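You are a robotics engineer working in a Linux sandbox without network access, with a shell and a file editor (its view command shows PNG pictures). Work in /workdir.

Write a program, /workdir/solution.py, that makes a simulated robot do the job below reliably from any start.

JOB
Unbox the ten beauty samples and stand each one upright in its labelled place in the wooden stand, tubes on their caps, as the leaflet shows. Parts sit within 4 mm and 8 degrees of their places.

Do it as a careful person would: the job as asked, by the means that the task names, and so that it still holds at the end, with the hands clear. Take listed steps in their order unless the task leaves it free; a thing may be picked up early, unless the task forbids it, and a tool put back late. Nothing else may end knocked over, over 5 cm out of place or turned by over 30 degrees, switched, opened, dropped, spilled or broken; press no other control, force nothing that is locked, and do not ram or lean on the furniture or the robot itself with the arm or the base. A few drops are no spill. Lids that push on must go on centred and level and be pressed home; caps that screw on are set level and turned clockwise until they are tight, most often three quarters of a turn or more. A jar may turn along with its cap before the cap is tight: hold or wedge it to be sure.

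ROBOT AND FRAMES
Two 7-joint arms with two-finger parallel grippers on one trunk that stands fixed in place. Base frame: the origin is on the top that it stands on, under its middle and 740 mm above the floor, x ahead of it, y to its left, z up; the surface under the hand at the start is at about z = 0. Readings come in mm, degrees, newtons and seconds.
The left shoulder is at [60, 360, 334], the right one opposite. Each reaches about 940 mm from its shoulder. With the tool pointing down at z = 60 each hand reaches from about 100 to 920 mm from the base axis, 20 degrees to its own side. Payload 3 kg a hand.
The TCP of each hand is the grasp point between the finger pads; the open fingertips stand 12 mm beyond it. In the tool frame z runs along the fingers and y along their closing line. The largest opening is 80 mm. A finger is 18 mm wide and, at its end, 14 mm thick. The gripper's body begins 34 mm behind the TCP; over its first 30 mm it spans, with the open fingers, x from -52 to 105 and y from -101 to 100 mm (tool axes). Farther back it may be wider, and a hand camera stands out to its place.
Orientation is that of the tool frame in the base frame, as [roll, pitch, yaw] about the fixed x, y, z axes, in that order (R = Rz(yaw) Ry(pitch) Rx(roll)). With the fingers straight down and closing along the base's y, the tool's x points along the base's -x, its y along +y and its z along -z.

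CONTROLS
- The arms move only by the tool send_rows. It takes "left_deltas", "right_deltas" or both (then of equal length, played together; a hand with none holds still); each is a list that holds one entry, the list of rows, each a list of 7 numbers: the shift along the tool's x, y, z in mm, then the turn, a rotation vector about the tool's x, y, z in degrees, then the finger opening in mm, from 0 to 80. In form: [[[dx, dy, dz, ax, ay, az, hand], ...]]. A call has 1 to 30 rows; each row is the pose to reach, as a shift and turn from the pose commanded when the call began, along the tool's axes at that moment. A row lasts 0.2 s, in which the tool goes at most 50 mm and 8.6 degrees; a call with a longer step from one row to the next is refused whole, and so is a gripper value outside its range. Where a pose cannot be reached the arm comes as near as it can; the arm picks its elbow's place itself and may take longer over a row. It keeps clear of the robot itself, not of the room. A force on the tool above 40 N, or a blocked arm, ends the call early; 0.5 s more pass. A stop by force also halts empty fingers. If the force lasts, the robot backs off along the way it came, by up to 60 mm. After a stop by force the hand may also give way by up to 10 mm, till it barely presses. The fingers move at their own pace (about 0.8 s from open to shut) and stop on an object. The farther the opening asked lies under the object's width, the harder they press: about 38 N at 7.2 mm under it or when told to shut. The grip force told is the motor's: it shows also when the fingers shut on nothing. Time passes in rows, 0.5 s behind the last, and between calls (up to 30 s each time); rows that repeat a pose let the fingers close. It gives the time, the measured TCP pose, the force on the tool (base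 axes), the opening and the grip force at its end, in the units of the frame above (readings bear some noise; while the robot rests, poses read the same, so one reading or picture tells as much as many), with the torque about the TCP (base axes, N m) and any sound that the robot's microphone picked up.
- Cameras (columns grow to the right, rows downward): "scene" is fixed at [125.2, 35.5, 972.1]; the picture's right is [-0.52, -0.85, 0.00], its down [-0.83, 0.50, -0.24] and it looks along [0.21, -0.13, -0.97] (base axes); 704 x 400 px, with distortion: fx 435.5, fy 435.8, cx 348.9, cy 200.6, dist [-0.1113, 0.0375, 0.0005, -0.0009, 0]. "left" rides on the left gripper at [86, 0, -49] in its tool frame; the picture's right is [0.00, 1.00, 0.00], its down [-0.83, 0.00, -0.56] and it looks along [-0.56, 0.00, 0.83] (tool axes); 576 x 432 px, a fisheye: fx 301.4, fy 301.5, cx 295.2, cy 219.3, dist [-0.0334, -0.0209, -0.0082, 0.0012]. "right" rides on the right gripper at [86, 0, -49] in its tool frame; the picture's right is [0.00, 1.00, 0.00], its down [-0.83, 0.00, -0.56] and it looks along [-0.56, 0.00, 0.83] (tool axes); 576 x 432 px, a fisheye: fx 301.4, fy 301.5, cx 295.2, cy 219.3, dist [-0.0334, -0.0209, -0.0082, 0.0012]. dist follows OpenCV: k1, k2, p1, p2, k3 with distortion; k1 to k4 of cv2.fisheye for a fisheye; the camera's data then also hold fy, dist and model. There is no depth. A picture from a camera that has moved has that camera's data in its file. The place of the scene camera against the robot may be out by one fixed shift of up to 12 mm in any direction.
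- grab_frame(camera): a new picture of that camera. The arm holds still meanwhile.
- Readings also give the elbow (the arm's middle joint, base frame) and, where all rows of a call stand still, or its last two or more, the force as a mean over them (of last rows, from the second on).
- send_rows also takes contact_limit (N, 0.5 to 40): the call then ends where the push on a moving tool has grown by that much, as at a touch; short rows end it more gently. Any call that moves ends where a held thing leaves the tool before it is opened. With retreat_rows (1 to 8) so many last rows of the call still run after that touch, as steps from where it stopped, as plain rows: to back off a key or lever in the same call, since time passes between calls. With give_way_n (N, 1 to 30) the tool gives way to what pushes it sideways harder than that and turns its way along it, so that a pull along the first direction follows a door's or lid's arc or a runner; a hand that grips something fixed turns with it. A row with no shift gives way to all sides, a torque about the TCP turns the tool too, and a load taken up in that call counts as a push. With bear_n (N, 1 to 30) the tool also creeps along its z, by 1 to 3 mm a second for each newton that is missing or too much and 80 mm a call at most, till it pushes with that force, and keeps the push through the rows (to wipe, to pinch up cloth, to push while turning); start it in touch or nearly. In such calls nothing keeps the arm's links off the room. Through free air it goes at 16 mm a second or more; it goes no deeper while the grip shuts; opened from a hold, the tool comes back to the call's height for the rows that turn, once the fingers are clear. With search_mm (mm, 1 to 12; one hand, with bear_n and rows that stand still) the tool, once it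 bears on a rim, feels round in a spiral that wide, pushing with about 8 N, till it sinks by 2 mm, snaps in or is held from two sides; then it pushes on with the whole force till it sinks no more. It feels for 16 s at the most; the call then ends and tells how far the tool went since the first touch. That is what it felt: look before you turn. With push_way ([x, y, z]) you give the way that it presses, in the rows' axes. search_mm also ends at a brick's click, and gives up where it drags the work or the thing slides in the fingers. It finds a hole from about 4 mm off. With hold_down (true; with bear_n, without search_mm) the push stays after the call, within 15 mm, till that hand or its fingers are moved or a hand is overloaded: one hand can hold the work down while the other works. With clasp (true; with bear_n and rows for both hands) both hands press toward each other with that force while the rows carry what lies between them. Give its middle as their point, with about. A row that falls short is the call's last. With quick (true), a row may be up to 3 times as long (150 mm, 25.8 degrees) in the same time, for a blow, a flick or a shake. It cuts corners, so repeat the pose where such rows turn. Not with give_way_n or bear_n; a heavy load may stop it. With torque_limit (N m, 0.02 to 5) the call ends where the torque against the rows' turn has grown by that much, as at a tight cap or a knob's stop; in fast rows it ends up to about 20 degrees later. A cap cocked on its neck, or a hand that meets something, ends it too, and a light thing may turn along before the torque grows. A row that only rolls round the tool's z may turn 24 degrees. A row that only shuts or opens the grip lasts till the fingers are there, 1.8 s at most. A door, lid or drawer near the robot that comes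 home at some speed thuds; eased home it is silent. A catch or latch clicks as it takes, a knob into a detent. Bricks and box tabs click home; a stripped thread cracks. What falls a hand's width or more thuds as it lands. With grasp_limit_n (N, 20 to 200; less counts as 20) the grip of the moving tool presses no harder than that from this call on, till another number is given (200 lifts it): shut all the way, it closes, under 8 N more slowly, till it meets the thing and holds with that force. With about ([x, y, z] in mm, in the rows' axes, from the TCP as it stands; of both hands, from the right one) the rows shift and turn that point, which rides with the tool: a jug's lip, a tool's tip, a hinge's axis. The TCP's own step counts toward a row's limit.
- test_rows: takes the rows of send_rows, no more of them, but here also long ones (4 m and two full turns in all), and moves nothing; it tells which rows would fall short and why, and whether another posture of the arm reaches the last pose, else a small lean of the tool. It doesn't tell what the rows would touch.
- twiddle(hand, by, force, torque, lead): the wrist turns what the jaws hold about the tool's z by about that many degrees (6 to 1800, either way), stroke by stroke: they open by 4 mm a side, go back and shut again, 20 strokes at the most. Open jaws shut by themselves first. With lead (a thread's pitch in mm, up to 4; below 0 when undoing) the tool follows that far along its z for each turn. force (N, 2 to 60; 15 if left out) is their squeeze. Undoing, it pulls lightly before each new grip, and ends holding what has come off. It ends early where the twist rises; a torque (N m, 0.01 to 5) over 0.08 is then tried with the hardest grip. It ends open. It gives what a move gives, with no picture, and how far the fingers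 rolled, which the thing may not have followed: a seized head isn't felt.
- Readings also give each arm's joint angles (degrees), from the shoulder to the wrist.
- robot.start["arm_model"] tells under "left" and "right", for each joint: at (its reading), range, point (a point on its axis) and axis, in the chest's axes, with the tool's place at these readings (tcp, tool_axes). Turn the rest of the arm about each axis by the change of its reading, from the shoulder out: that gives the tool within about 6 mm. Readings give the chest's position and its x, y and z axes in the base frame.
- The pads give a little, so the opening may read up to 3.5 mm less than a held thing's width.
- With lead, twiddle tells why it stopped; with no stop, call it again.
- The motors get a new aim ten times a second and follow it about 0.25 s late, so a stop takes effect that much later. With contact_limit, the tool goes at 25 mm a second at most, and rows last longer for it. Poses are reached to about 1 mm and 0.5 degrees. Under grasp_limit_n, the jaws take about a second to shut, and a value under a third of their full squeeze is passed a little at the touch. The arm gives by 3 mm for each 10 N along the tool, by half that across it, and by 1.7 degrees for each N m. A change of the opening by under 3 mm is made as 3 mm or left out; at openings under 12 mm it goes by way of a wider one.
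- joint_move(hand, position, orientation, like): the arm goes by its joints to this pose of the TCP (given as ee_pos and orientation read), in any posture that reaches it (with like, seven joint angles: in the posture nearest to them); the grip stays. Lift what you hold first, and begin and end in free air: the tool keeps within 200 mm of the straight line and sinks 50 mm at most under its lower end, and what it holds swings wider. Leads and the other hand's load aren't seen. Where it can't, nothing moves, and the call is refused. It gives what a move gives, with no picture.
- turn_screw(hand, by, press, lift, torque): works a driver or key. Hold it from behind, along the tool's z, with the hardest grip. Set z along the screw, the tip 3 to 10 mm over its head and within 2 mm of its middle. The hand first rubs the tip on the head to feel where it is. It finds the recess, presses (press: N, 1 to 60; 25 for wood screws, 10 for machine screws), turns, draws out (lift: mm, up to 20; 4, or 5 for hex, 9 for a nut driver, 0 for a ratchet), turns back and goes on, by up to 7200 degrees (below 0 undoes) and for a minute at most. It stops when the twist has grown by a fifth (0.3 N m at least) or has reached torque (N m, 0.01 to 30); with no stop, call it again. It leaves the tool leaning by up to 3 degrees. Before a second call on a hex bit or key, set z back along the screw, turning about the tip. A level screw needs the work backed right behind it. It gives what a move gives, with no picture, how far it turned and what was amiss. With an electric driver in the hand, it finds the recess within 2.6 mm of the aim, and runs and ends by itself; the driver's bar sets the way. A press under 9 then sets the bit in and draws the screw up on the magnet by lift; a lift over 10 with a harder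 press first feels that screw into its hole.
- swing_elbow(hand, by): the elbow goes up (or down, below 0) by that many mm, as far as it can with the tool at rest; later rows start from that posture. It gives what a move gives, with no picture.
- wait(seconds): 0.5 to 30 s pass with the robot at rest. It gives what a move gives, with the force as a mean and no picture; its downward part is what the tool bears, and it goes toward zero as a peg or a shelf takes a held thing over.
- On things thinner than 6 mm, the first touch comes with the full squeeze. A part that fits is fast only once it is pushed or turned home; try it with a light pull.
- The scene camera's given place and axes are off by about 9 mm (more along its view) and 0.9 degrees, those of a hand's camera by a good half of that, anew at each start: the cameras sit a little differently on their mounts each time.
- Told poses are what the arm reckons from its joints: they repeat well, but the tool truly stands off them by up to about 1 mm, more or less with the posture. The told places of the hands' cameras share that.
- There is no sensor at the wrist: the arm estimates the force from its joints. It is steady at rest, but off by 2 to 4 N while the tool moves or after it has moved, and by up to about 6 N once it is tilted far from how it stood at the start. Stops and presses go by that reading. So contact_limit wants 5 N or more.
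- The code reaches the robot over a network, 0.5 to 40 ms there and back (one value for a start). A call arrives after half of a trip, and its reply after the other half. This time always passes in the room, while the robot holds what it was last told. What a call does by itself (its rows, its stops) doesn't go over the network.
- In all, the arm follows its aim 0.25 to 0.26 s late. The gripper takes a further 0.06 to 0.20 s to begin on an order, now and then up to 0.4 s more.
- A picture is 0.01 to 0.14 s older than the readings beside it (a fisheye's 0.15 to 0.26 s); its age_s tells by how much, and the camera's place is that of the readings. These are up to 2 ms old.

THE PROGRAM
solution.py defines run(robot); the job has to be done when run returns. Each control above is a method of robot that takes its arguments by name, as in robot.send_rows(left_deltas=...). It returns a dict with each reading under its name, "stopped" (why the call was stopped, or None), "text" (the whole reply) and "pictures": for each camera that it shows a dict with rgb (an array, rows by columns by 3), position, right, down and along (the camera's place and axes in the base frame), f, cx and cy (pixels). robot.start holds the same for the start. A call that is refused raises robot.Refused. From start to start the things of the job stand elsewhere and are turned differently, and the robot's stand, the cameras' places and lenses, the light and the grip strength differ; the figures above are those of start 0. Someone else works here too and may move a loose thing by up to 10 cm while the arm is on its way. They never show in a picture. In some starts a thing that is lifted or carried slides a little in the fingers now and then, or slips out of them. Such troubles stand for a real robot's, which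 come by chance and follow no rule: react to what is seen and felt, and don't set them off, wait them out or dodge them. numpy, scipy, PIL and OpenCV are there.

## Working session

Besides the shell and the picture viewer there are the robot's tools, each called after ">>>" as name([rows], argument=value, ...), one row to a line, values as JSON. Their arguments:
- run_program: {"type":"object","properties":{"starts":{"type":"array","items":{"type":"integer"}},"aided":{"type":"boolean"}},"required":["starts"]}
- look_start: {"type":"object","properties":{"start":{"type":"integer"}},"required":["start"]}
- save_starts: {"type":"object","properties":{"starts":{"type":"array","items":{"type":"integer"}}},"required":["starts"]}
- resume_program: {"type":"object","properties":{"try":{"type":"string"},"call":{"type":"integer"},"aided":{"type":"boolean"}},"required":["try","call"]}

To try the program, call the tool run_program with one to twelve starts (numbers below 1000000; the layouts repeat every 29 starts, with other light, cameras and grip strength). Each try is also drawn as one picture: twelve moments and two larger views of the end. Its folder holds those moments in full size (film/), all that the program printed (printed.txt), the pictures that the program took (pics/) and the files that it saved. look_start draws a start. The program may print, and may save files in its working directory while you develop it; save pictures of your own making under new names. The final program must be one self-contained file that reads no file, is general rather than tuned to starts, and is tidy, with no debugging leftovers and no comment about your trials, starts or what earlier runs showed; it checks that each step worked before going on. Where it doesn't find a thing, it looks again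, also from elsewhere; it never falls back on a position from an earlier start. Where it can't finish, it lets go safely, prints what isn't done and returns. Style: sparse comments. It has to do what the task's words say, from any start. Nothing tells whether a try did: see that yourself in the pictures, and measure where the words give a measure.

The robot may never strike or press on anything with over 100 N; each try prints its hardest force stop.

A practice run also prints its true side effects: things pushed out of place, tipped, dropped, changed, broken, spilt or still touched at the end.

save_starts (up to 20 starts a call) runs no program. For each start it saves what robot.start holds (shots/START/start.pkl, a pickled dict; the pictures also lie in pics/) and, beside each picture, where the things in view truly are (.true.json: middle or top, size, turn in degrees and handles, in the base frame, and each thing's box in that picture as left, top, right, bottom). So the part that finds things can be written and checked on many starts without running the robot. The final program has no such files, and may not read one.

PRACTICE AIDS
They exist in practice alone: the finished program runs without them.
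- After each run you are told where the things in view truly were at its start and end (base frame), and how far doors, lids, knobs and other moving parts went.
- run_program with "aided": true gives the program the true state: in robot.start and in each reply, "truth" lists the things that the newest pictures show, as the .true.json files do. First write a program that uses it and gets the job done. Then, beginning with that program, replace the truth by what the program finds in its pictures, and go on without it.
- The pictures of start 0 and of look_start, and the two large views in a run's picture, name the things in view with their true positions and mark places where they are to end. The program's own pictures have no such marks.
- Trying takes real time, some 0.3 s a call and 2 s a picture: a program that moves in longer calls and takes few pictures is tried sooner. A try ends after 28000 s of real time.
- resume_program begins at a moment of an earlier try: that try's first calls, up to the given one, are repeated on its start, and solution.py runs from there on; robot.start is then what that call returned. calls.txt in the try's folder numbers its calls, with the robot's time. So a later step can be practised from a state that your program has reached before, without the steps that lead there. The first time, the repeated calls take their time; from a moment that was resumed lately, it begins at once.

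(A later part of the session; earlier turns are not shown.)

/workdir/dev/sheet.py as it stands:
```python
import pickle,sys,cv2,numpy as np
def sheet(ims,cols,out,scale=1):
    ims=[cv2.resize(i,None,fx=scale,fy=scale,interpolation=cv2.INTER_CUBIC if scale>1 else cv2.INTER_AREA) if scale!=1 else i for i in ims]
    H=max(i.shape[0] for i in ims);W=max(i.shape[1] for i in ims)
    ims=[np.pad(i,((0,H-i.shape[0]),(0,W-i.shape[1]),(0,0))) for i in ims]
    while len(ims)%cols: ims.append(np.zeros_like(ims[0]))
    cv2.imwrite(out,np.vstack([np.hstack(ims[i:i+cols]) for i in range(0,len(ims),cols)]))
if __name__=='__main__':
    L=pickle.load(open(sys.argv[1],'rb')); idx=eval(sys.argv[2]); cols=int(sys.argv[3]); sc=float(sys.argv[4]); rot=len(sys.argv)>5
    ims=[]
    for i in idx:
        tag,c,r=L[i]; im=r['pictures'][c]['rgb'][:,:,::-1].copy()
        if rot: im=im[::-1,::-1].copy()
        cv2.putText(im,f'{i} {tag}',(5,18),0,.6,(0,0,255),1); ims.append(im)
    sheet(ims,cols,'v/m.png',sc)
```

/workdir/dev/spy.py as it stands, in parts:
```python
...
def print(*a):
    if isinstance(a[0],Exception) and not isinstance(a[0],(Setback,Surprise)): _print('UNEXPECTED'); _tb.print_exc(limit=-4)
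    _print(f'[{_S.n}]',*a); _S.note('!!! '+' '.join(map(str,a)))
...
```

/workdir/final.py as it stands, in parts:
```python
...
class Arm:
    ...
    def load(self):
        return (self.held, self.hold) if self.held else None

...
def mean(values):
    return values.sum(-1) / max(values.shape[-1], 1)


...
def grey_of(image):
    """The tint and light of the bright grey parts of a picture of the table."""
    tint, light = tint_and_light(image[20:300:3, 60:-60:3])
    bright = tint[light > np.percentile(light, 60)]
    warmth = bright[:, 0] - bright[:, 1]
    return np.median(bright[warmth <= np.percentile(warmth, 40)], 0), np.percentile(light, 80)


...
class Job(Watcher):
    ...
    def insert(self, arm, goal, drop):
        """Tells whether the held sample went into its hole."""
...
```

```bash
cd /workdir && cat > dev/t50.py <<'E'
import pickle,sys,numpy as np,cv2
log=pickle.load(open(f'runs/{sys.argv[1]}/log.pkl','rb'))
ims=[log[int(i)][2]['pictures'][log[int(i)][1]]['rgb'] for i in sys.argv[2:]]
while len(ims)%2: ims.append(ims[-1]*0)
cv2.imwrite('v/a.png',np.vstack([np.hstack(ims[i:i+2]) for i in range(0,len(ims),2)])[...,::-1])
E
dev/py dev/t50.py 027_start279 0 1 2 3; cat src/d_vision.py
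```

```text
# ---------------------------------------------------------------- fitting shapes to pictures

Outline = namedtuple('Outline', 'points along outward contour colours')
Patch = namedtuple('Patch', 'points colours')
Match = namedtuple('Match', 'steps edges colour spill seen pose', defaults=(None,))
DIRECTIONS = 8
LENS_RADIUS = 288

# A tint is (log red/green, log blue/green); light is the log of the brightness against the table's.
Colour = namedtuple('Colour', 'pale full tolerance darkest brightest')
COLOURS = {
    'cream': Colour((0.02, -0.06), (0.05, -0.13), 0.045, -1.1, 0.3),
    'blue': Colour((-0.13, 0.19), (-0.45, 0.42), 0.08, -2, 0.3),
    'pink': Colour((0.24, 0.03), (0.3, 0.12), 0.08, -1.3, 0.5),
    'rose': Colour((0.14, 0.06), (0.3, 0.07), 0.07, -1.3, 0.5),
    'orange': Colour((0.28, -0.06), (0.62, -0.3), 0.11, -1.5, 0.4),
    'red': Colour((0.38, 0.08), (1.0, 0.2), 0.12, -2, 0.2),
    'gold': Colour((0.07, -0.11), (0.22, -0.4), 0.09, -1.5, 0.8),
    'yellow': Colour((0.08, -0.19), (0.12, -0.45), 0.07, -1.6, 0.5),
    'mint': Colour((-0.14, -0.09), (-0.27, -0.1), 0.07, -1.2, 0.5),
    'purple': Colour((0.09, 0.24), (0.19, 0.46), 0.07, -1.6, 0.3),
    'wood': Colour((0.08, -0.1), (0.13, -0.18), 0.05, -1.1, 0.2),
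    'white': Colour((0, 0), (0, 0.02), 0.07, -0.9, 2),
    'bright': Colour((0, 0), (0, 0.02), 0.08, 0.35, 2),
    'dark': Colour((-0.02, 0.08), (-0.04, 0.12), 0.06, -2, -0.5),
    'black': Colour((0, 0.04), (0, 0.1), 0.09, -3, -0.6),
}


def spread_along(edges, spacing):
    """Points at even spacing on a set of edges, and the edge that each lies on."""
    ends = np.cumsum(size(edges[:, 1] - edges[:, 0]))
    at = np.arange(spacing / 2, ends.max(initial=0), spacing)
    index = np.searchsorted(ends, at)
    return edges[index, 1] - unit(edges[index, 1] - edges[index, 0]) * (ends[index] - at)[:, None], index


def outline_of(thing, eye, spacing):
    """The thing's edges as seen from the eye, all in its own frame; outward leads away from the named colour."""
    parts = []
    for hull in thing.hulls:
        edges, contour = hull.seen_edges(eye)
        points, index = spread_along(edges, spacing)
        along = unit(edges[index, 1] - edges[index, 0])
        outward = unit(np.cross(along, points - eye))
        outward *= np.sign((outward * (points - hull.middle)).sum(1))[:, None]
        parts.append((points, along, outward, contour[index], np.full(len(points), hull.colour)))
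    for colour, edges, outward in thing.marks:
        points, index = spread_along(edges, spacing / 2)
        parts.append((points, unit(edges[index, 1] - edges[index, 0]), outward[index],
                      np.ones(len(points), bool), np.full(len(points), colour)))
    return Outline(*map(np.concatenate, zip(*parts)))


def mean(values):
    return values.sum(-1) / max(values.shape[-1], 1)


def chosen(record, kept):
    return type(record)(*(field[kept] for field in record))


def tint_and_light(image):
    logs = np.log(image + 6)
    return logs[..., ::2] - logs[..., 1:2], logs.mean(-1)


def grey_of(image):
    """The tint and light of the bright grey parts of a picture of the table."""
    tint, light = tint_and_light(image[20:300:3, 60:-60:3])
    bright = tint[light > np.percentile(light, 60)]
    warmth = bright[:, 0] - bright[:, 1]
    return np.median(bright[warmth <= np.percentile(warmth, 40)], 0), np.percentile(light, 80)


class View:
    """A picture of a hand's camera, with the things that stood in front of others when it was taken."""

    def __init__(self, arm, picture, blockers):
        self.arm, self.tool, self.opening, self.blockers = arm, arm.tool, arm.opening, blockers
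        self.focal, self.centre = np.array([picture['f'], picture['fy']]), np.array([picture['cx'], picture['cy']])
        self.warp = np.r_[picture['dist'][::-1], 1]
        image = cv2.GaussianBlur(picture['rgb'].astype(np.float32), (0, 0), 0.7)
        self.last_pixel = np.array(image.shape[1::-1]) - 1
        arm.grey = arm.grey or grey_of(image)
        self.tint, self.light = (np.float32(found - grey) for found, grey in zip(tint_and_light(image), arm.grey))
        # Brightness and two colour differences, weighted so that shadows count for less than colours.
        self.mixed = image @ np.float32([[0.33, 0.9, 0.45], [0.33, -0.9, 0.45], [0.33, 0, -0.9]])
        self.grain = np.median(size(self.mixed - cv2.GaussianBlur(self.mixed, (0, 0), 1.5))[60:300, 100:-100])
        self.shares = {}

    @property
    def camera(self):
        return self.tool @ self.arm.mount

    def project(self, points):
        """Pixels of points in the camera's frame."""
        aside = np.hypot(points[..., X], points[..., Y]) + 1e-6
        angle = np.minimum(np.arctan2(aside, points[..., Z]), 1.3)
        scale = angle * np.polyval(self.warp, angle ** 2) / aside
        return points[..., :2] * scale[..., None] * self.focal + self.centre

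    def shows(self, pixels, border=5):
        in_frame = ((pixels > border) & (pixels < self.last_pixel - border)).all(-1)
        return in_frame & (size(pixels - self.centre) < LENS_RADIUS - border)

    def index(self, pixels):
        whole = np.clip(pixels + 0.5, 0, self.last_pixel).astype(int)
        return whole[..., 1], whole[..., 0]

    def sample(self, image, pixels):
        return cv2.remap(image, pixels.astype(np.float32), None, cv2.INTER_CUBIC)

    @cached_property
    def fine_detail(self):
        return abs(cv2.GaussianBlur(self.light, (0, 0), 0.8) - cv2.GaussianBlur(self.light, (0, 0), 2.5))

    def firmness(self, slope, brightness):
        """0 to 1: how far a slope stands out from the grain and from soft shading."""
        return slope ** 2 / (slope ** 2 + (0.9 * self.grain + 0.012 * brightness) ** 2 + 0.1)

    @cached_property
    def edge_distances(self):
        """For each direction, the distance of every pixel from the nearest edge across that direction."""
        smooth = cv2.GaussianBlur(self.mixed, (0, 0), 0.8)
        slopes = np.stack([cv2.Sobel(smooth, -1, *order, scale=1 / 8) for order in ((1, 0), (0, 1))], -1)
        slope = np.take_along_axis(slopes, size(slopes).argmax(2)[..., None, None], 2)[:, :, 0]
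        scaled = (slope * 40 / (0.5 * self.grain + 0.012 * smooth[..., :1] + 0.25)).clip(-9000, 9000).astype(np.int16)
        edges = cv2.Canny(scaled[..., 0].copy(), scaled[..., 1].copy(), 35, 70, L2gradient=True) > 0
        direction = np.arctan2(slope[..., 1], slope[..., 0]) / np.pi * DIRECTIONS
        blanks = [np.uint8(~edges | (abs((direction - k + 4) % DIRECTIONS - 4) > 1)) for k in range(DIRECTIONS)]
        return np.float16([cv2.distanceTransform(blank, cv2.DIST_L2, 3).clip(0, 99) for blank in blanks])

    def nearness(self, pixels, across, slack):
        """0 to 1: how near the pixels are to edges across those directions."""
        direction = np.round(np.arctan2(across[..., 1], across[..., 0]) / np.pi * DIRECTIONS).astype(int) % DIRECTIONS
        return np.exp(-(np.float32(self.edge_distances[(direction, *self.index(pixels))]) / slack) ** 2)

    def likeness(self, colours, pixels):
        """0 to 1: how well the pixels (last axis: one for each of the colours) show them."""
        found = np.zeros(pixels.shape[:-1], np.float32)
        for colour in set(colours):
            found[..., colours == colour] = self.share(colour)[self.index(pixels[..., colours == colour, :])]
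        return found

    def share(self, name):
        if name not in self.shares:
            colour = COLOURS[name]
            way = np.subtract(colour.full, colour.pale, dtype=np.float32)
            tint = self.tint - np.float32(colour.pale)
            off = size(tint - (tint @ way / (way @ way)).clip(0, 1)[..., None] * way) / colour.tolerance
            beyond = (self.light - self.light.clip(colour.darkest, colour.brightest)) / 0.2
            self.shares[name] = np.exp(-off ** 2 - beyond ** 2).astype(np.float16)
        return self.shares[name]


class Sighting:
    """A thing in a view; frame(steps) gives its pose in the camera's frame for the unknown steps."""

    def __init__(self, view, thing, frame, scenery):
        self.view, self.thing, self.frame = view, thing, frame
        self.blockers = [(at, hull) for at, hull in view.blockers + scenery if hull not in thing.hulls]

    def pixels(self, points, steps):
        return self.view.project(carry(self.frame(steps), points))

    def visible(self, points, steps):
        frame, camera = self.frame(steps), self.view.camera
        kept = self.view.shows(self.pixels(points, steps))
        kept &= ~hidden(inverse(frame)[:3, 3], points, placed(pose(), self.thing.hulls))
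        kept[kept] = ~hidden(camera[:3, 3], carry(camera @ frame, points[kept]), self.blockers)
        return kept

    def outline(self, steps, count):
        """About that many points of the visible outline, and the picture's directions across it."""
        eye = inverse(self.frame(steps))[:3, 3]
        outline = outline_of(self.thing, eye, max(self.thing.girth / count, size(eye) / 200))
        outline = chosen(outline, self.visible(outline.points, steps))
        here, along, outward = (self.pixels(outline.points + 0.1 * shift, steps)
                                for shift in (0, outline.along, outline.outward))
        across = unit((along - here)[:, ::-1] * (1, -1))
        return outline, across * np.sign((across * (outward - here)).sum(1))[:, None]

    def patches(self, steps, count):
        """Points well inside the thing's parts, and points just outside them, with the parts' colours."""
        eye = inverse(self.frame(steps))[:3, 3]
        inner = []
        for hull in self.thing.hulls:
            points, normals = hull.skin(self.thing.girth / 70)
            kept = (normals * unit(eye - points)).sum(1) > 0.15
            inner.append((points[kept], np.full(kept.sum(), hull.colour)))
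        inner = Patch(*map(np.concatenate, zip(*inner)))
        inner = chosen(inner, self.visible(inner.points, steps))
        outline = self.outline(steps, count)[0]
        outer = Patch(outline.points + outline.outward * self.thing.girth / 90, outline.colours)
        clear = ~hidden(eye, eye + 2 * (outer.points - eye), placed(pose(), self.thing.hulls))
        return chosen(inner, slice(None, None, len(inner.points) // count + 1)), chosen(outer, clear & outline.contour)

    def rough_scores(self, steps, trials, slack):
        """How well the picture bears out each of the trials near steps, and the weight of that."""
        outline, across = self.outline(steps, 70)
        inner, outer = self.patches(steps, 50)
        if len(across) < 6 or len(inner.points) < 3:
            return 0, 0
        frames = self.frame(trials)
        edge, inside, outside = (self.view.project(carry(frames, part.points)) for part in (outline, inner, outer))
        near = self.view.nearness(edge, across, slack)
        colour = (self.view.likeness(inner.colours, inside) * self.view.shows(inside)).mean(1)
        spill = mean(self.view.likeness(outer.colours, outside))
        return np.average(near, 1, 0.4 + 0.6 * outline.contour) + colour * (1 - 0.7 * spill), len(across)

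    def edges_across(self, steps, reach):
        """For points of the outline: pixels moved per unknown, and the offsets and weights of the edges nearby."""
        outline, across = self.outline(steps, 240)
        if len(across) < 4:
            return np.zeros((0, len(steps))), np.zeros((0, 3)), np.zeros((0, 3)), outline
        here = self.pixels(outline.points, steps)
        moved = self.pixels(outline.points, steps + 0.01 * np.eye(len(steps)))
        rates = ((moved - here) * across).sum(-1).T / 0.01
        offsets = np.arange(-reach - 3, reach + 3.1, 0.5)
        line = here[:, None] + offsets[:, None] * across[:, None]
        beside = across[:, None, ::-1] * (1, -1)
        profile = sum(self.view.sample(self.view.mixed, line + shift * beside) for shift in (-1.5, 0, 1.5)) / 3
        slope = size(profile[:, 6:-4] - profile[:, 4:-6])
        before, peak, after = slope[:, :-2], slope[:, 1:-1], slope[:, 2:]
        offsets = offsets[6:-6] + 0.25 * ((after - before) / (2 * peak - before - after + 1e-6)).clip(-1, 1)
        weights = (peak >= before) * (peak > after) * self.view.firmness(peak, profile[:, 6:-6, 0])
        weights *= (peak / (peak.max(1, keepdims=True) + 1e-6)) ** 0.3
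        # Print makes thin lines; a true edge parts two areas, with the thing's colour on the inner side.
        weights *= (size(profile[:, 12:] - profile[:, :-12]) / (2 * peak + 1e-6)).clip(0.25, 1)
        weights *= 0.4 + 0.6 * self.view.likeness(outline.colours, line[:, 1:-11].swapaxes(0, 1)).T
        best = np.argsort(-weights, 1)[:, :3]
        return rates, np.take_along_axis(offsets, best, 1), np.take_along_axis(weights, best, 1), outline


class Fit:
    """Finds the steps that bring the sightings onto their pictures; spread is how far off each may be."""

    def __init__(self, sightings, spread):
        self.sightings, self.spread = sightings, np.asarray(spread, float) + 1e-3
        self.random = np.random.default_rng(0)

    def rough(self, start, scatter=None, rounds=4, count=300):
        """(score, steps) by ever narrower random trials."""
        steps, shape = np.array(start, float), np.diag(self.spread if scatter is None else scatter)
        for slack in np.geomspace(6, 2, rounds):
            trials = steps + np.r_[np.zeros((1, len(steps))), self.random.normal(size=(count, len(steps)))] @ shape
            scores, weights = zip(*(sighting.rough_scores(steps, trials, slack) for sighting in self.sightings))
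            if not sum(weights):
                return 0, steps
            scores = sum(score * weight for score, weight in zip(scores, weights)) / sum(weights)
            scores = scores - 0.02 * np.log1p(size(trials / self.spread) ** 2)
            order = np.argsort(-scores)[:count // 20]
            steps = trials[order[0]]
            shape = np.linalg.cholesky(np.cov(trials[order].T) + 0.1 * shape.T @ shape + 1e-9 * np.eye(len(steps))).T
        return scores[order[0]], steps

    def fine(self, steps, reaches=(4, 3, 2.5)):
        """Settles the outlines on the edges nearby."""
        for reach in reaches:
            found = [sighting.edges_across(steps, reach) for sighting in self.sightings]
            rates, offsets, weights = (np.concatenate(parts) for parts in list(zip(*found))[:3])
            contour = np.concatenate([part[3].contour[:len(part[0])] for part in found])
            change = np.zeros(len(steps))
            for slack in np.geomspace(reach / 1.7, reach / 4, 8):
                misses = offsets - (rates @ change)[:, None]
                pulls = weights * np.exp(-0.5 * (misses / slack) ** 2)
                shares = pulls / (pulls.sum(1, keepdims=True) + 0.15) * (1 + contour)[:, None] / (8 * slack ** 2)
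                prior = 1 / self.spread ** 2
                information = rates.T * shares.sum(1) @ rates + np.diag(prior)
                change += np.linalg.solve(information, rates.T @ (shares * misses).sum(1) - prior * (steps + change))
            steps = steps + change
        near = np.minimum(2 * (weights * np.exp(-0.5 * misses ** 2)).max(1, initial=0), 1)
        likeness = [[sighting.view.likeness(patch.colours, sighting.pixels(patch.points, steps))
                     for patch in sighting.patches(steps, 80)] for sighting in self.sightings]
        colour, spill = (mean(np.concatenate(part)) for part in zip(*likeness))
        return Match(steps, max(mean(near[contour]), mean(near)), colour, spill, contour.sum())
```

View /workdir/v/a.png

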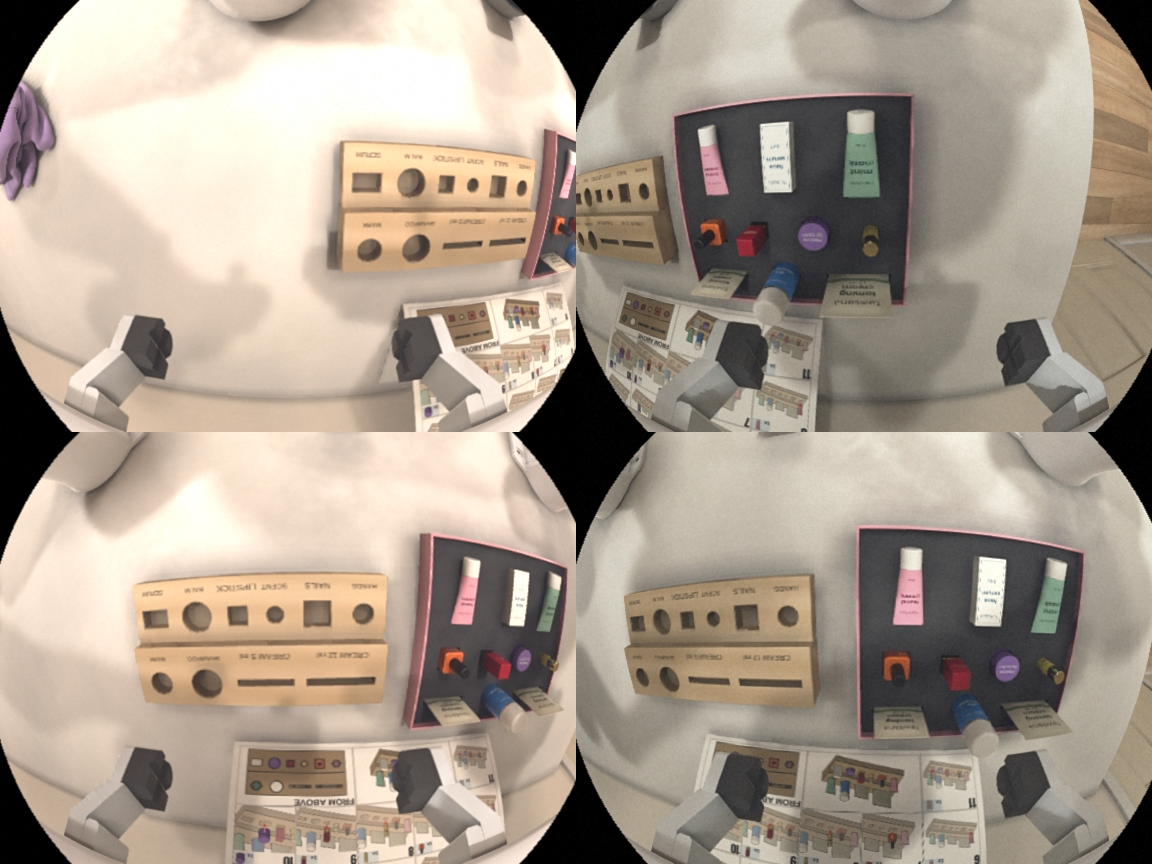

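```bash
cd /workdir && ls shots | wc -l; ls shots | sort -n | tr '\n' ' ' | cut -c1-600; echo; cat > dev/t51.py <<'E'
import pickle,sys,glob,numpy as np,cv2,os
sys.path.insert(0,'/workdir')
import final as F
np.set_printoptions(precision=3,suppress=True,linewidth=200)
rows={}
for d in sorted(glob.glob('runs/*_start*')):
    st=int(d.split('start')[1])
    if st in rows: continue
    r=[]
    for cam in('left','right'):
        fs=sorted(glob.glob(f'{d}/pics/*_{cam}.png'))
        if len(fs)<3: r=None;break
        im=cv2.imread(fs[1])[...,::-1].astype(np.float32); im=cv2.GaussianBlur(im,(0,0),.7)
        t,l=F.grey_of(im); c=(im[20:300:3,60:-60:3].max(-1)>250).mean()
        r.append((t,np.exp(l),c))
    if r: rows[st]=r
a=[(c,st,k,t,l) for st,r in rows.items() for k,(t,l,c) in enumerate(r)]
a.sort(key=lambda x:-x[0])
print(len(rows))
for x in a[:14]: print(x)
a.sort(key=lambda x:x[4])
for x in a[:6]: print(x)
print(np.percentile([x[4] for x in a],[5,25,50,75,95]))
E
dev/py dev/t51.py
```

```text
40
0 1 2 3 4 5 6 7 8 9 10 11 12 13 14 15 16 17 18 19 20 21 22 23 24 25 26 27 28 29 30 31 32 33 34 35 36 37 38 39 

87
(np.float64(0.593505039193729), 279, 1, array([-0.   , -0.013], dtype=float32), np.float32(254.20093))
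(np.float64(0.39907614781634937), 171, 0, array([ 0.   , -0.001], dtype=float32), np.float32(252.4741))
(np.float64(0.1302491601343785), 252, 0, array([ 0.048, -0.124], dtype=float32), np.float32(220.25719))
(np.float64(0.018826987681970886), 218, 0, array([ 0.089, -0.102], dtype=float32), np.float32(205.63351))
(np.float64(0.008538633818589025), 173, 0, array([ 0.011, -0.061], dtype=float32), np.float32(186.93893))
(np.float64(0.007628779395296752), 150, 0, array([ 0.042, -0.092], dtype=float32), np.float32(194.9137))
(np.float64(0.006648936170212766), 239, 0, array([ 0.083, -0.106], dtype=float32), np.float32(190.54617))
(np.float64(0.004409294512877939), 120, 0, array([ 0.05 , -0.088], dtype=float32), np.float32(184.20145))
(np.float64(0.0037094064949608064), 257, 0, array([-0.005, -0.05 ], dtype=float32), np.float32(221.77467))
(np.float64(0.0034994400895856665), 130, 0, array([ 0.08 , -0.086], dtype=float32), np.float32(169.86209))
(np.float64(0.0028695408734602463), 261, 0, array([ 0.011, -0.055], dtype=float32), np.float32(212.16043))
(np.float64(0.0013997760358342665), 267, 0, array([ 0.098, -0.116], dtype=float32), np.float32(169.95818))
(np.float64(0.0009098544232922733), 271, 0, array([ 0.076, -0.102], dtype=float32), np.float32(183.62863))
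(np.float64(0.0006998880179171332), 27, 0, array([-0.011, -0.022], dtype=float32), np.float32(182.04129))
(np.float64(0.0), 117, 0, array([ 0.027, -0.06 ], dtype=float32), np.float32(100.160545))
(np.float64(0.0), 277, 0, array([-0.055,  0.022], dtype=float32), np.float32(105.805954))
(np.float64(0.0), 231, 1, array([ 0.056, -0.052], dtype=float32), np.float32(125.31793))
(np.float64(0.0), 132, 1, array([ 0.053, -0.058], dtype=float32), np.float32(133.44986))
(np.float64(0.0), 227, 0, array([ 0.12 , -0.103], dtype=float32), np.float32(138.46861))
(np.float64(0.0), 28, 1, array([ 0.022, -0.049], dtype=float32), np.float32(140.45888))
[143.757 158.188 172.522 184.435 207.534]
```

```bash
cd /workdir && cat src/h_job.py
```

```text
# ---------------------------------------------------------------- the job

HOVER = 26
NUDGES = [(0, 0), (0, 0), (2, 0), (-2, 0), (0, 2), (0, -2)]


class Job(Watcher):
    @contextmanager
    def trying(self, sample, reach):
        """Brings the arms to a reach, and counts it against that reach if the work there fails."""
        try:
            self.arrange(reach.arm, reach.top, reach.other_posture)
            yield reach.arm
        except Setback:
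            sample.failures[sector(reach.arm, reach.grasp)] += 1
            raise

    def close_on(self, arm, sample, grasp):
        """Slides the open fingers over the sample and grips it."""
        hold, opening = hold_of(grasp), arm.asked
        goal = sample.pose @ hold
        flat = sample.thin and abs(sample.pose[Z, X]) > 0.9 and not self.holding(sample)
        arm.glide(raised(arm.trimmed(goal), -3 * flat), pace=2 if flat else 5, contact_limit=6 if flat else 8)
        if size(arm.tool[:3, 3] - goal[:3, 3]) > 3 + flat:
            raise Setback(f'the fingers met something above the {sample.name}')
        arm.grip(gently=sample.soft and opening > 25)
        if not fits_fingers(sample, hold, arm.opening):
            arm.set_fingers(opening)
            raise Setback(f'the fingers missed the {sample.name}')
        arm.held, arm.hold = sample, hold
        self.just_surveyed = False

    def drag(self, sample):
        sample.failures['stuck'] += 1
        try:
            drag = self.plan_drag(sample)
            with self.trying(sample, drag.reach) as arm:
                self.review(self.snap(arm, 0))
                self.go(arm, raised(drag.tool, 12), pace=8, contact_limit=8)
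                arm.glide(raised(drag.tool, -5), pace=2, contact_limit=6)
                arm.rows(arm.line(arm.aim, pose(drag.shift) @ arm.aim, 3), bear_n=8, push_way=arm.downward(),
                         contact_limit=15)
                arm.aim, sample.pose = arm.tool, pose(0.7 * drag.shift) @ sample.pose
                self.rise(arm)
        finally:
            sample.forget()

    def take(self, sample, reach):
        hold, sample.failures['held'] = hold_of(reach.grasp), 0
        with self.trying(sample, reach) as arm:
            self.review(self.snap(arm, opening_for(sample, reach.grasp, TAKE_PLAY, round(sample.pose[Z, Z]))))
            self.go(arm, raised(withdrawn(sample.pose @ hold, LEAD_IN), STANDOFF - LEAD_IN))
            self.sight(arm, sample)
            try:
                self.go(arm, withdrawn(sample.pose @ hold, LEAD_IN))
                self.close_on(arm, sample, reach.grasp)
            except Setback:
                sample.forget()
                raise
            self.rise(arm)
            self.measure_hold(arm, self.snap(arm))

    def hand_over(self, giver, meeting):
        sample, taker = giver.held, self.other(giver)
        self.arrange(taker, meeting.taker_posture, meeting.giver_posture)
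        if self.measure_hold(giver, self.snap(taker, opening_for(sample, meeting.grasp, TAKE_PLAY))) > 8:
            raise Surprise(f'the {sample.name} has slid in the fingers')
        start = taker.aim
        try:
            self.go(taker, backed(sample.pose @ hold_of(meeting.grasp), 45))
            self.close_on(taker, sample, meeting.grasp)
        except Setback:
            sample.failures[sector(taker, meeting.grasp)] += 1
            taker.glide(start, pace=15)
            self.check_grip(giver)
            raise
        giver.held = None
        giver.set_fingers(opening_for(sample, grasp_of(giver.hold), TAKE_PLAY))
        giver.glide(backed(giver.aim, STANDOFF), pace=15)
        self.check_grip(taker)

    def lower(self, arm, goal):
        """Lowers the held sample slowly till it touches."""
        depth, goal = arm.tool[Z, 3] - goal[Z, 3], arm.trimmed(goal)
        steps = [*np.arange(1.5, min(depth, 10), 1.5), *np.arange(12, depth - 1, 3), depth, depth]
        arm.rows([raised(goal, depth - step) for step in steps], contact_limit=6)
        self.check_grip(arm)

    def insert(self, arm, goal, drop):
        """Tells whether the held sample went into its hole."""
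        deep_enough = goal[Z, 3] + max(6.5, drop + 2)
        self.lower(arm, raised(goal, drop - 0.5))
        if arm.tool[Z, 3] > deep_enough and arm.held.tried and not arm.held.thin:
            arm.feel_for_hole()
            self.check_grip(arm)
        return arm.tool[Z, 3] <= deep_enough

    def release(self, arm, at, play):
        sample, arm.held = arm.held, None
        sample.pose = at
        arm.set_fingers(opening_for(sample, grasp_of(arm.hold), play, round(at[Z, Z])))
        self.rise(arm)

    def align(self, arm, closely=False):
        view = self.snap(arm)
        self.review(view)
        self.measure_stand(view)
        if self.measure_hold(arm, view, closely) > 7:
            raise Surprise(f'the {arm.held.name} has slid in the fingers')

    def put(self, sample, put):
        seat = inverse(self.stand.pose) @ put.at
        with self.trying(sample, put.reach) as arm:
            self.align(arm)
            for nudge in NUDGES:
                self.go(arm, raised(self.stand.pose @ seat @ arm.hold, HOLE_DEPTH + HOVER))
                self.align(arm, sample.thin or sample.tried)
                goal = self.stand.pose @ seat @ arm.hold
                goal = pose(np.r_[nudge[0] * unit(goal[:2, X]) + nudge[1] * unit(goal[:2, Y]), 0]) @ goal
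                self.go(arm, raised(goal, HOLE_DEPTH + 4), pace=5, contact_limit=8)
                if self.insert(arm, goal, put.drop):
                    break
                sample.tried = True
            else:
                sample.failures['held'] += 2
                raise Setback(f'the {sample.name} did not go in')
            self.release(arm, self.stand.pose @ seat, RELEASE_PLAY)
        view = self.snap(arm)
        self.measure_stand(view)
        self.inspect(sample, [view])

    def set_down(self, arm):
        sample, put = arm.held, self.plan_rest(arm)
        sample.failures['rest'] += 1
        self.arrange(arm, put.reach.top, put.reach.other_posture)
        self.measure_hold(arm, self.snap(arm))
        goal = put.at @ arm.hold
        if arm.glide(raised(goal, HOVER), pace=8, contact_limit=8):
            self.lower(arm, raised(goal, -8))
        self.release(arm, put.at, TAKE_PLAY)
        sample.forget()

    def let_go(self, arm):
        """Where there is no way to a good place: lowers the load till something bears it."""
        sample = arm.held
        arm.glide(raised(arm.aim, -arm.aim[Z, 3]), pace=5, contact_limit=6)
        self.release(arm, arm.tool @ inverse(arm.hold), TAKE_PLAY)
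        sample.forget()

    def advance(self, sample):
        """Takes the next step that the state of things calls for."""
        arm = self.holding(sample)
        missing = [each for each in self.samples if each.pose is None and each.failures['find'] < 2]
        if not self.surveyed:
            self.survey()
        elif missing:
            try:
                self.find(missing[0])
            except Setback:
                missing[0].failures['find'] += 1
                raise
        elif sample.pose is None or sample.failures['stuck'] >= 4:
            return
        elif arm is None and (reach := self.plan_take(sample)):
            self.take(sample, reach)
        elif arm is None:
            self.drag(sample)
        elif sample.failures['held'] >= (12 if sample.thin else 3):
            self.set_down(arm)
        elif put := self.plan_put(sample, arm, grasp_of(arm.hold)):
            self.put(sample, put)
        elif meeting := self.plan_meeting(arm):
            self.hand_over(arm, meeting)
        else:
            sample.failures[sector(arm, grasp_of(arm.hold))] += 1
            self.set_down(arm)

    def attempt(self, step, *arguments):
        """A step that fails is reported and leaves the hands raised, ready for another."""
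        try:
            step(*arguments)
        except Exception as trouble:
            print(trouble)
            for arm in self.arms:
                if arm.held:
                    arm.held.failures['held'] += 1
                with suppress(Surprise, self.robot.Refused):
                    self.rise(arm)

    def bring(self, sample):
        sample.failures['stuck'] = 0
        for _ in range(24):
            if not sample.done:
                self.attempt(self.advance, sample)
        for step in [self.set_down] * 3 + [self.let_go]:
            if arm := self.holding(sample):
                self.attempt(step, arm)

    def check_all(self):
        views = [self.look(self.stand.middle(self.stand.pose), 280, bearing, 55) for bearing in (-40, 0, 40)]
        self.measure_stand(views[1])
        for sample in self.samples:
            if sample.done:
                self.inspect(sample, views)

    def run(self):
        for arm in self.arms:
            arm.glide(raised(arm.aim, max(0, 360 - arm.aim[Z, 3])))
        for _ in range(3):
            for sample in self.samples:
                self.bring(sample)
            if self.surveyed:
                self.attempt(self.check_all)
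            if all(sample.done for sample in self.samples):
                break
        right, left = self.arms
        self.attempt(self.arrange, right, self.parked[right][0], self.parked[left][0])
        left_over = ', '.join(sample.name for sample in self.samples if not sample.done)
        print(f'Not in their places: {left_over}.' if left_over else 'All ten samples stand in their places.')


def run(robot):
    Job(robot).run()
```

```bash
cd /workdir && cat dev/mock.py; cat dev/al.py; cat src/c_arm.py; grep -n "grey\|tint_and_light" src/*.py
```

```text
import sys,pickle,time,numpy as np
sys.path.insert(0,'/workdir/dev')
from lay import layout
def load(*parts):
    ns={}
    for p in parts: exec(compile(open(f'/workdir/src/{p}.py').read(),f'/workdir/src/{p}.py','exec'),ns)
    return ns
KEYS=['large','small','shampoo','mask','hand cream','polish','vial','lipstick','balm','serum']
def tpose(ns,t,length=None):
    R=ns['rot'](2,t['yaw']+90)@ns['rot'](1,t['tilt'] if t['tilt']>30 else 0)
    return ns['pose'](np.array(t['centre'])-R[:,2]*t['size'][2]/2,R)
def set_truth(ns,J,T):
    P=ns['pose'];rot=ns['rot']
    for n,t in T.items():
        if n=='sample stand': J.stand.pose=tpose(ns,t)
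        elif 'july' in n: J.box.pose=tpose(ns,t)
        elif 'leaflet' in n:
            J.leaflet.pose=P(t['centre'][:2]+[0],rot(2,t['yaw']+90))@P((-96.5,0,0),rot(1,27)); J.wall.pose=P((t['centre'][0]+105,0,0))
        else:
            for k,s in zip(KEYS,J.samples):
                if k in n: s.pose=tpose(ns,t)
    if J.stand.pose is None: J.stand.pose=P((0,-345,0))@J.box.pose
    if J.box.pose is None: J.box.pose=P((0,345,0))@J.stand.pose
class R0:
    def __init__(s,n): s.start=pickle.load(open(f'/workdir/shots/{n}/start.pkl','rb'))
if __name__=='__main__':
    ns=load('a_geometry','b_things','c_arm','e_plan'); globals().update({k:v for k,v in ns.items() if k[0]!='_'})
    for n in eval(sys.argv[1]):
        J=Planner(R0(n)); set_truth(ns,J,layout(n)); print('layout',n,J.stand.pose[:2,3],flush=True)
        for s in J.samples:
            t=time.time()
            r=J.plan_take(s)
            if not r: print('   NO TAKE',s.name); s.pose=J.stand.pose@s.seat; continue
            gap=lambda r,at,play,d:round(float(clearance(*hand_balls(raised(at@hold_of(r.grasp),d),opening_for(s,r.grasp,play)),J.obstacles(s))),1)
            ag=lambda r:round(float(J.gap_between(r.arm,r.top,r.other_posture)))
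            g=lambda r:tuple(round(float(x)) for x in r.grasp[:4])
            g0=gap(r,s.pose,4.5,0); txt=f'take {r.arm.name[0]}{g(r)} gap {g0} arms {ag(r)} {r.top.round().astype(int)}'; a=r.arm; a.held,a.hold=s,hold_of(r.grasp); p=J.plan_put(a.held,a,grasp_of(a.hold)); bad=g0<2.5 or ag(r)<30 or a.strain(r.top)>8
            if not p and (m:=J.plan_meeting(a)):
                a.held=None; a=J.other(a); a.held,a.hold=s,hold_of(m.grasp); p=J.plan_put(a.held,a,grasp_of(a.hold)); txt+=' meet'
            if p:
                g1=gap(p.reach,J.stand.pose@s.seat,2,p.drop); turn=round((p.reach.grasp.way-grasp_of(a.hold).way)%360)%360
                txt+=f' put {a.name[0]}{g(p.reach)} gap {g1} arms {ag(p.reach)} turn {turn} drop {p.drop} {p.reach.top.round().astype(int)}'; bad|=g1<2.5 or ag(p.reach)<30 or turn!=0 or a.strain(p.reach.top)>8
            else: txt+=' NO PUT'; bad=True
            if bad or len(sys.argv)>2 or abs(r.grasp.pitch)%90>36 or (p and abs(p.reach.grasp.pitch)>40): print(f'  {s.name:13s}{time.time()-t:4.1f}s',txt,flush=True)
            a.held=None; s.pose=J.stand.pose@s.seat
# al.py run:call ... -> last picture at/before call with believed scene
from vz import *
ims=[]
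for a in sys.argv[1:]:
    name,call=a.split(':'); R=Run(name); J=R.J
    i=[i for i,(t,c,r) in enumerate(R.L) if r['call']<=int(call)][-1]
    v=R.view(i); R.restore(v); im=big(v,1,1.15)
    for x in [J.stand,J.box]+J.samples:
        if x.pose is not None: draw(im,at(R,v,x,x.pose),np.zeros(6),1,(0,255,0),120)
    ims.append(label(im[::-1,::-1].copy(),f'{name} {i} {v.tag}'))
while len(ims)%3 and len(ims)>3: ims.append(ims[0]*0)
cv2.imwrite('v/a.png',np.vstack([np.hstack(ims[i:i+3]) for i in range(0,len(ims),3)]))


# ---------------------------------------------------------------- the arms

DOWN = np.diag([-1.0, 1.0, -1.0])
FINGERTIP, PAD_GIVE = 12, 1.3
CAMERA_PLACE, CAMERA_DIP = np.array([86.0, 0.0, -49.0]), 55.8
FINGER = np.array([(x, y, z) for x in (-9, 9) for y, z in ((0, 12), (14, 12), (27, -24), (27, -34), (0, -8), (8, -34))])
FINGERS = {side: Hull(FINGER * (1, side, 1)) for side in (-1, 1)}
PALM = [lofted(None, SQUARE, (-34, 21, 102), (-60, 24, 102), (-100, 31, 102)),
        block((-52, -25), (-17, 17), (-78, -37)),
        block((76, 113), (-17, 17), (-78, -38)),
        block((25, 90), (-8, 8), (-105, -65)),
        block((-28, 28), (-98, 98), (-140, -100)),
        lofted(None, circle(12), (-100, 47, 47), (-190, 47, 47))]
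FINGER_SKIN = FINGERS[1].skin(4)[0]
PALM_SKIN = np.vstack([hull.skin(spacing)[0] for hull, spacing in zip(PALM, (9, 8, 9, 14, 22, 22))])
LINK_RADII = np.r_[80, 76, 76, 70, 62, np.full(12, 58), 46, 46, np.full(3, 58)]
FOREARM = np.array([(0, 0, -330), (0, 0, -265), (0, 30, -205), (0, 60, -140), (0, 68, -70), (0, 70, 0), (0, 0, 0)])


def hand_solids(tool, opening):
    return placed(tool, PALM) + [(tool @ pose((0, side * opening / 2, 0)), FINGERS[side]) for side in FINGERS]


def hand_balls(tool, opening):
    finger = FINGER_SKIN + (0, opening / 2, 0)
    points = np.vstack([finger, finger * (1, -1, 1), PALM_SKIN])
    return carry(tool, points), np.r_[np.zeros(2 * len(finger)), np.full(len(PALM_SKIN), 2.0)]


def gaps_to_links(points, links):
    return (size(points[:, None] - links) - LINK_RADII[:len(links)]).min(1)


class Arm:
    UPPER, FORE, WRIST = np.array([82.5, 0, 316]), np.array([-82.5, 0, 384]), np.array([-88.0, 0, 207])

    def __init__(self, robot, name):
        self.robot, self.name = robot, name
        model = robot.start['arm_model'][name]
        self.limits = np.array(model['range'])
        self.shoulder = np.array(model['point'][0]) + robot.start['chest position']
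        self.side = 1 if name == 'left' else -1
        self.signs = np.where(np.arange(7) % 2, 1, -self.side)
        self.read(robot.start)
        self.aim, self.asked = self.tool, min(80.0, self.opening)
        self.held = self.hold = self.grey = None
        self.calibrated = self.gentle = False
        camera = robot.start['pictures'][name]
        axes = Rotation.from_matrix(np.transpose([camera[key] for key in ('right', 'down', 'along')])).as_matrix()
        self.mount = pose(CAMERA_PLACE, self.tool[:3, :3].T @ axes)

    def read(self, reply):
        def value(key):
            return np.array(reply[f'{self.name}_{key}'], float)

        self.tool = pose(value('ee_pos'), Rotation.from_euler('xyz', value('orientation'), degrees=True).as_matrix())
        self.joints, self.opening = value('joint angles'), float(value('opening'))

    def chain(self, joints):
        turns = list(itertools.accumulate(
            (rot(Y if i % 2 else Z, angle) for i, angle in enumerate(joints * self.signs)), np.matmul))
        elbow = self.shoulder + turns[2] @ self.UPPER
        wrist = elbow + turns[3] @ self.FORE
        return turns, elbow, wrist, pose(wrist + turns[5] @ self.WRIST, turns[6])

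    def tool_at(self, joints):
        return self.chain(joints)[3]

    def links(self, joints):
        """Middles of balls that cover the links; the first 12 are the column and the upper arm."""
        turns, elbow, wrist, tool = self.chain(joints)
        return np.vstack([self.shoulder * (1, 1, 0) + (15, 0, 10),
                          np.linspace(self.shoulder * (1, 1, 0.25), self.shoulder, 5),
                          self.shoulder + np.outer((-70, 70), turns[1][:, Y]),
                          self.shoulder + np.outer((75, 145, 215), turns[2][:, Z]),
                          elbow - turns[2] @ (45, 0, 55),
                          elbow + np.outer((-55, 55), turns[3][:, Y]),
                          carry(pose(wrist, turns[4]), FOREARM * (1, -self.side, 1)),
                          carry(tool, [(0, 0, -215)])])

    def margin(self, joints):
        return np.minimum(joints - self.limits[:, 0], self.limits[:, 1] - joints)

    def postures(self, tool):
        """Joint angles that reach the pose, for a range of angles of the last joint."""
        last = np.arange(self.limits[6, 0] + 4, self.limits[6, 1] - 3, 2.5) * self.signs[6]
        hand = tool[:3, :3] @ rot(Z, -last)
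        span = tool[:3, 3] - times(hand, self.WRIST) - self.shoulder
        upper, fore = size(self.UPPER), size(self.FORE)
        straight = np.arcsin(self.UPPER[X] / upper) - np.arcsin(self.FORE[X] / fore)
        found = []
        with np.errstate(invalid='ignore', divide='ignore'):
            bend = np.degrees(straight + np.arccos((size(span) ** 2 - upper ** 2 - fore ** 2) / (2 * upper * fore)))
            in_fore = times(rot(Y, -bend), self.UPPER) + self.FORE
            in_hand = times(np.swapaxes(hand, 1, 2), span)
            for flip in (1, -1):
                nod = (flip * np.arccos(in_fore[:, Z] / np.hypot(in_hand[:, X], in_hand[:, Z]))
                       - np.arctan2(in_hand[:, X], in_hand[:, Z]))
                nod = (np.degrees(nod) + 107) % 360 - 107
                across = times(rot(Y, nod), in_hand) / in_fore[:, :1]
                roll = np.degrees(np.arctan2(-across[:, Y], across[:, X]))
                arm = hand @ rot(Y, -nod) @ rot(Z, -roll) @ rot(Y, -bend)
                for back in (1, -1):
                    first = np.degrees([np.arctan2(back * arm[:, 1, 2], back * arm[:, 0, 2]),
                                        back * np.arccos(np.clip(arm[:, 2, 2], -1, 1)),
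                                        np.arctan2(back * arm[:, 2, 1], -back * arm[:, 2, 0])])
                    found.append(np.c_[first.T, bend, roll, nod, last] * self.signs)
        found = np.vstack(found)
        return found[(self.margin(found).min(-1) > 4) & (abs(found[:, 4]) < 125)]

    def strain(self, joints):
        """How awkward postures are: near a joint's end, stretched out, or with the elbow to the side."""
        tight = np.maximum(0, 1 - self.margin(joints) / (25, 20, 25, 15, 25, 20, 14))
        stretched = np.maximum(0, 1 - (joints[..., 3] - 27) / 35)
        twisted = (joints[..., [0, 2, 4]] / (130, 70, 90)) ** 2
        leant_back = np.maximum(0, -joints[..., 1] - 50) / 15
        return 10 * (tight ** 2).sum(-1) + 10 * stretched ** 2 + twisted.sum(-1) + leant_back ** 2

    def follow(self, tools):
        """(strain, postures) for passing smoothly through the poses, or None."""
        costs = trails = None
        for tool in tools:
            found = self.postures(tool)
            if not len(found):
                return None
            strain = self.strain(found) / len(tools)
            kept = np.argsort(strain)[:60]
            found, strain = found[kept], strain[kept]
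            if trails is None:
                costs, trails = strain, found[:, None]
            else:
                total = costs + (size(found[:, None] - trails[:, -1]) / 45) ** 4
                costs = total.min(1) + strain
                trails = np.concatenate([trails[total.argmin(1)], found[:, None]], 1)
        return costs.min(), trails[costs.argmin()]

    def balls(self, joints, opening, load=None):
        """Balls that cover the hand and its load, given as (sample, hold)."""
        tool = self.tool_at(joints)
        points, radii = hand_balls(tool, opening)
        if load:
            sample, hold = load
            points = np.vstack([points, carry(tool @ inverse(hold), sample.skin[::3])])
            radii = np.r_[radii, np.full(len(points) - len(radii), 2.0)]
        return points, radii

    def load(self):
        return (self.held, self.hold) if self.held else None

    def solids(self):
        return hand_solids(self.tool, self.opening)

    def rows(self, goals, openings=None, **limits):
        """Moves through the poses, one row each; tells whether the last one was reached."""
        openings = openings or [self.asked] * len(goals)
        rows = [[*map(float, step_between(self.aim, goal)), float(opening)] for goal, opening in zip(goals, openings)]
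        reply = self.robot.send_rows(**{f'{self.name}_deltas': [rows]}, **limits)
        self.read(reply)
        self.asked = openings[-1]
        miss = step_between(goals[-1], self.tool)
        reached = not reply['stopped'] and size(miss[:3]) < 4 and size(miss[3:]) < 3
        self.aim = goals[-1] if reached else self.tool
        return reached

    def line(self, start, goal, pace):
        step = step_between(start, goal)
        count = int(np.clip(np.ceil(max(size(step[:3]) / pace, size(step[3:]) / 6)), 1, 24))
        return list(start @ from_step(np.outer(np.arange(1, count + 1) / count, step)))

    def glide(self, goal, pace=30, opening=None, **limits):
        goals = self.line(self.aim, goal, pace) + [goal]
        return self.rows(goals, None if opening is None else [opening] * len(goals), **limits)

    def trimmed(self, goal):
        """The goal, with half of what the motors now leave over taken out."""
        return pose((self.aim[:3, 3] - self.tool[:3, 3]) / 2) @ goal

    def set_fingers(self, opening):
        self.rows([self.aim], [opening])

    def grip(self, gently):
        limit = {} if gently == self.gentle else {'grasp_limit_n': 20 if gently else 200}
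        self.gentle = gently
        self.rows([self.aim], [0], **limit)

    def downward(self):
        return (-UP @ self.aim[:3, :3]).tolist()

    def feel_for_hole(self):
        self.rows([self.aim] * 2, bear_n=6, search_mm=3.5, push_way=self.downward())
        self.aim = self.tool

    def swing(self, joints, splits=3):
        """Goes to the posture by the joints, in shorter pieces where that is refused; tells whether it got there."""
        goal = self.tool_at(joints)
        angles = Rotation.from_matrix(goal[:3, :3]).as_euler('xyz', degrees=True)
        try:
            reply = self.robot.joint_move(hand=self.name, position=goal[:3, 3].tolist(), orientation=angles.tolist(),
                                          like=joints.tolist())
        except self.robot.Refused:
            if abs(joints - self.joints).max() < 15:
                return self.glide(goal)
            return splits > 0 and self.swing((self.joints + joints) / 2, splits - 1) and self.swing(joints, splits - 1)
        self.read(reply)
        reached = not reply['stopped'] and size(self.tool[:3, 3] - goal[:3, 3]) < 6
        self.aim = goal if reached else self.tool
        return reached
src/c_arm.py:48:        self.held = self.hold = self.grey = None
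src/d_vision.py:65:def tint_and_light(image):
src/d_vision.py:70:def grey_of(image):
src/d_vision.py:71:    """The tint and light of the bright grey parts of a picture of the table."""
src/d_vision.py:72:    tint, light = tint_and_light(image[20:300:3, 60:-60:3])
src/d_vision.py:87:        arm.grey = arm.grey or grey_of(image)
src/d_vision.py:88:        self.tint, self.light = (np.float32(found - grey) for found, grey in zip(tint_and_light(image), arm.grey))
```

```bash
cd /workdir && cp -r src src_ctx9 && cat dev/vz.py dev/ed.py && ls runs/*/log.pkl | wc -l
```

```text
import sys,pickle,time,copy; sys.path.insert(0,'/workdir/dev')
from mock import *
from sheet import sheet
np.set_printoptions(precision=2,suppress=True,linewidth=220)
import os
ns=load(*sorted(f[:-3] for f in os.listdir('/workdir/src') if f.endswith('.py') and f[0] in os.environ.get('PARTS','abcdefg'))); globals().update(ns)
class Run:
    def __init__(s,name,cal=True):
        s.name=name; s.L=pickle.load(open(f'/workdir/runs/{name}/log.pkl','rb')); s.start,s.calls=pickle.load(open(f'/workdir/runs/{name}/calls.pkl','rb'))
        s.J=Watcher(s); s.A={a.name:a for a in s.J.arms}
        f=f'/workdir/v/mount_{name}.pkl'
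        if cal and os.path.exists(f):
            for a,m in zip(s.J.arms,pickle.load(open(f,'rb'))): a.mount=m
        elif cal and 'mounts' in s.L[-1][2]['extra']:
            for a,m in zip(s.J.arms,s.L[-1][2]['extra']['mounts']): a.mount=m
        for a in s.J.arms: s.view([c for t,c,r in s.L].index(a.name))
    def view(s,i):
        t,c,r=s.L[i]
        for a in s.J.arms: a.read(r['state'])
        a=s.A[c]; v=View(a,r['pictures'][c],a.solids()[:1]+a.solids()[-2:]+s.J.other(a).solids()); v.tag=t; v.truth={x['name']:x for x in r.get('truth',[])}; v.extra=r['extra']; v.rgb=r['pictures'][c]['rgb']; v.i=i
        return v
    def true(s,views,x):
        k={'stand':'sample stand','box':'july','leaflet':'leaflet'}.get(x.name) or KEYS[s.J.samples.index(x)]
        for v in views:
            for n,t in v.truth.items():
                if k in n and ('leaflet' in n)==(k=='leaflet'): return t
    def restore(s,v):
        for x in s.J.samples: x.pose=v.extra['poses'][x.name]
        for k in('stand','box','leaflet','wall'):
            if k in v.extra: getattr(s.J,k).pose=v.extra[k]
    def world(s,v):
        s.restore(v)
        T={n:t for n,t in v.truth.items()}
        for n,t in T.items():
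            if n=='sample stand': s.J.stand.pose=tpose(ns,t)
            elif 'july' in n: s.J.box.pose=tpose(ns,t)
            for k,x in zip(KEYS,s.J.samples):
                if k in n and 'leaflet' not in n and (x.pose is None or t['tilt']<3): x.pose=tpose(ns,t)
        if v.extra['held']:
            x=[x for x in s.J.samples if x.name==v.extra['held']][0]; x.pose=v.tool@inverse(v.extra['hold'])
    def blockers(s,v,thing):
        return v.blockers+[q for x in s.J.samples+[s.J.stand,s.J.box] if x is not thing for q in x.solids()]
def draw(im,sg,steps,sc,col=(0,0,255),count=400):
    o,_=sg.outline(steps,count)
    for p,c in zip(sg.pixels(o.points,steps),o.contour): cv2.circle(im,tuple(((p+.5)*sc*8-4).astype(int)),8 if sc>1.5 else 4,col if c else (255,255,0),-1,cv2.LINE_AA,3)
def big(v,sc,gain=1): return cv2.convertScaleAbs(cv2.resize(v.rgb[:,:,::-1],None,fx=sc,fy=sc,interpolation=cv2.INTER_CUBIC),alpha=gain)
RUNS=['012_start28','012_start15','012_start27','012_start20','011_start15','011_start28','010_start2']
def crop(v,sg,steps,H=420,W=300,gain=1.3,over=True):
    uv=sg.pixels(sg.thing.corners,steps); c=(uv.min(0)+uv.max(0))/2; sc=min(W/(np.ptp(uv[:,0])+24),H/(np.ptp(uv[:,1])+24),6)
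    M=np.array([[-sc,0,W/2+sc*c[0]],[0,-sc,H/2+sc*c[1]]]); im=cv2.warpAffine(v.rgb[:,:,::-1],M,(W,H),flags=cv2.INTER_CUBIC)
    im=(255*(im/255.*gain).clip(0,1)**.8).astype(np.uint8)
    if over:
        o,_=sg.outline(steps,160)
        for p,k in zip(sg.pixels(o.points,steps),o.contour): cv2.circle(im,tuple(((M[:,:2]@p+M[:,2])*8).astype(int)),7,(0,255,0) if k else (255,255,0),-1,cv2.LINE_AA,3)
    return im
def label(im,s):
    for i,t in enumerate(s.split('\n')): cv2.putText(im,t,(3,14+15*i),0,.45,(0,0,255),1,cv2.LINE_AA)
    return im
def at(R,v,x,P): return Sighting(v,x,lambda p:inverse(v.camera)@P,R.blockers(v,x))
def show(R,v,x,P,text='',**k): return label(crop(v,at(R,v,x,P),np.zeros(6),**k),f'{v.i} {v.tag}\n{text}')
def yaw(P): return np.degrees(np.arctan2(-P[0,1],P[1,1]))
def fm(m): return f'e{m.edges:.2f} c{m.colour:.2f} s{m.spill:.2f} n{m.seen}'
def sub(f,a,b):
    f='/workdir/src/'+f+'.py'; s=open(f).read(); assert s.count(a)==1,(f,a,s.count(a)); open(f,'w').write(s.replace(a,b))
def cut(f,a,b,new):
    f='/workdir/src/'+f+'.py'; s=open(f).read(); assert s.count(a)==1,(f,a,s.count(a)); i=s.index(a); j=s.index(b,i+1) if b else len(s); open(f,'w').write(s[:i]+new+s[j:])
100
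```

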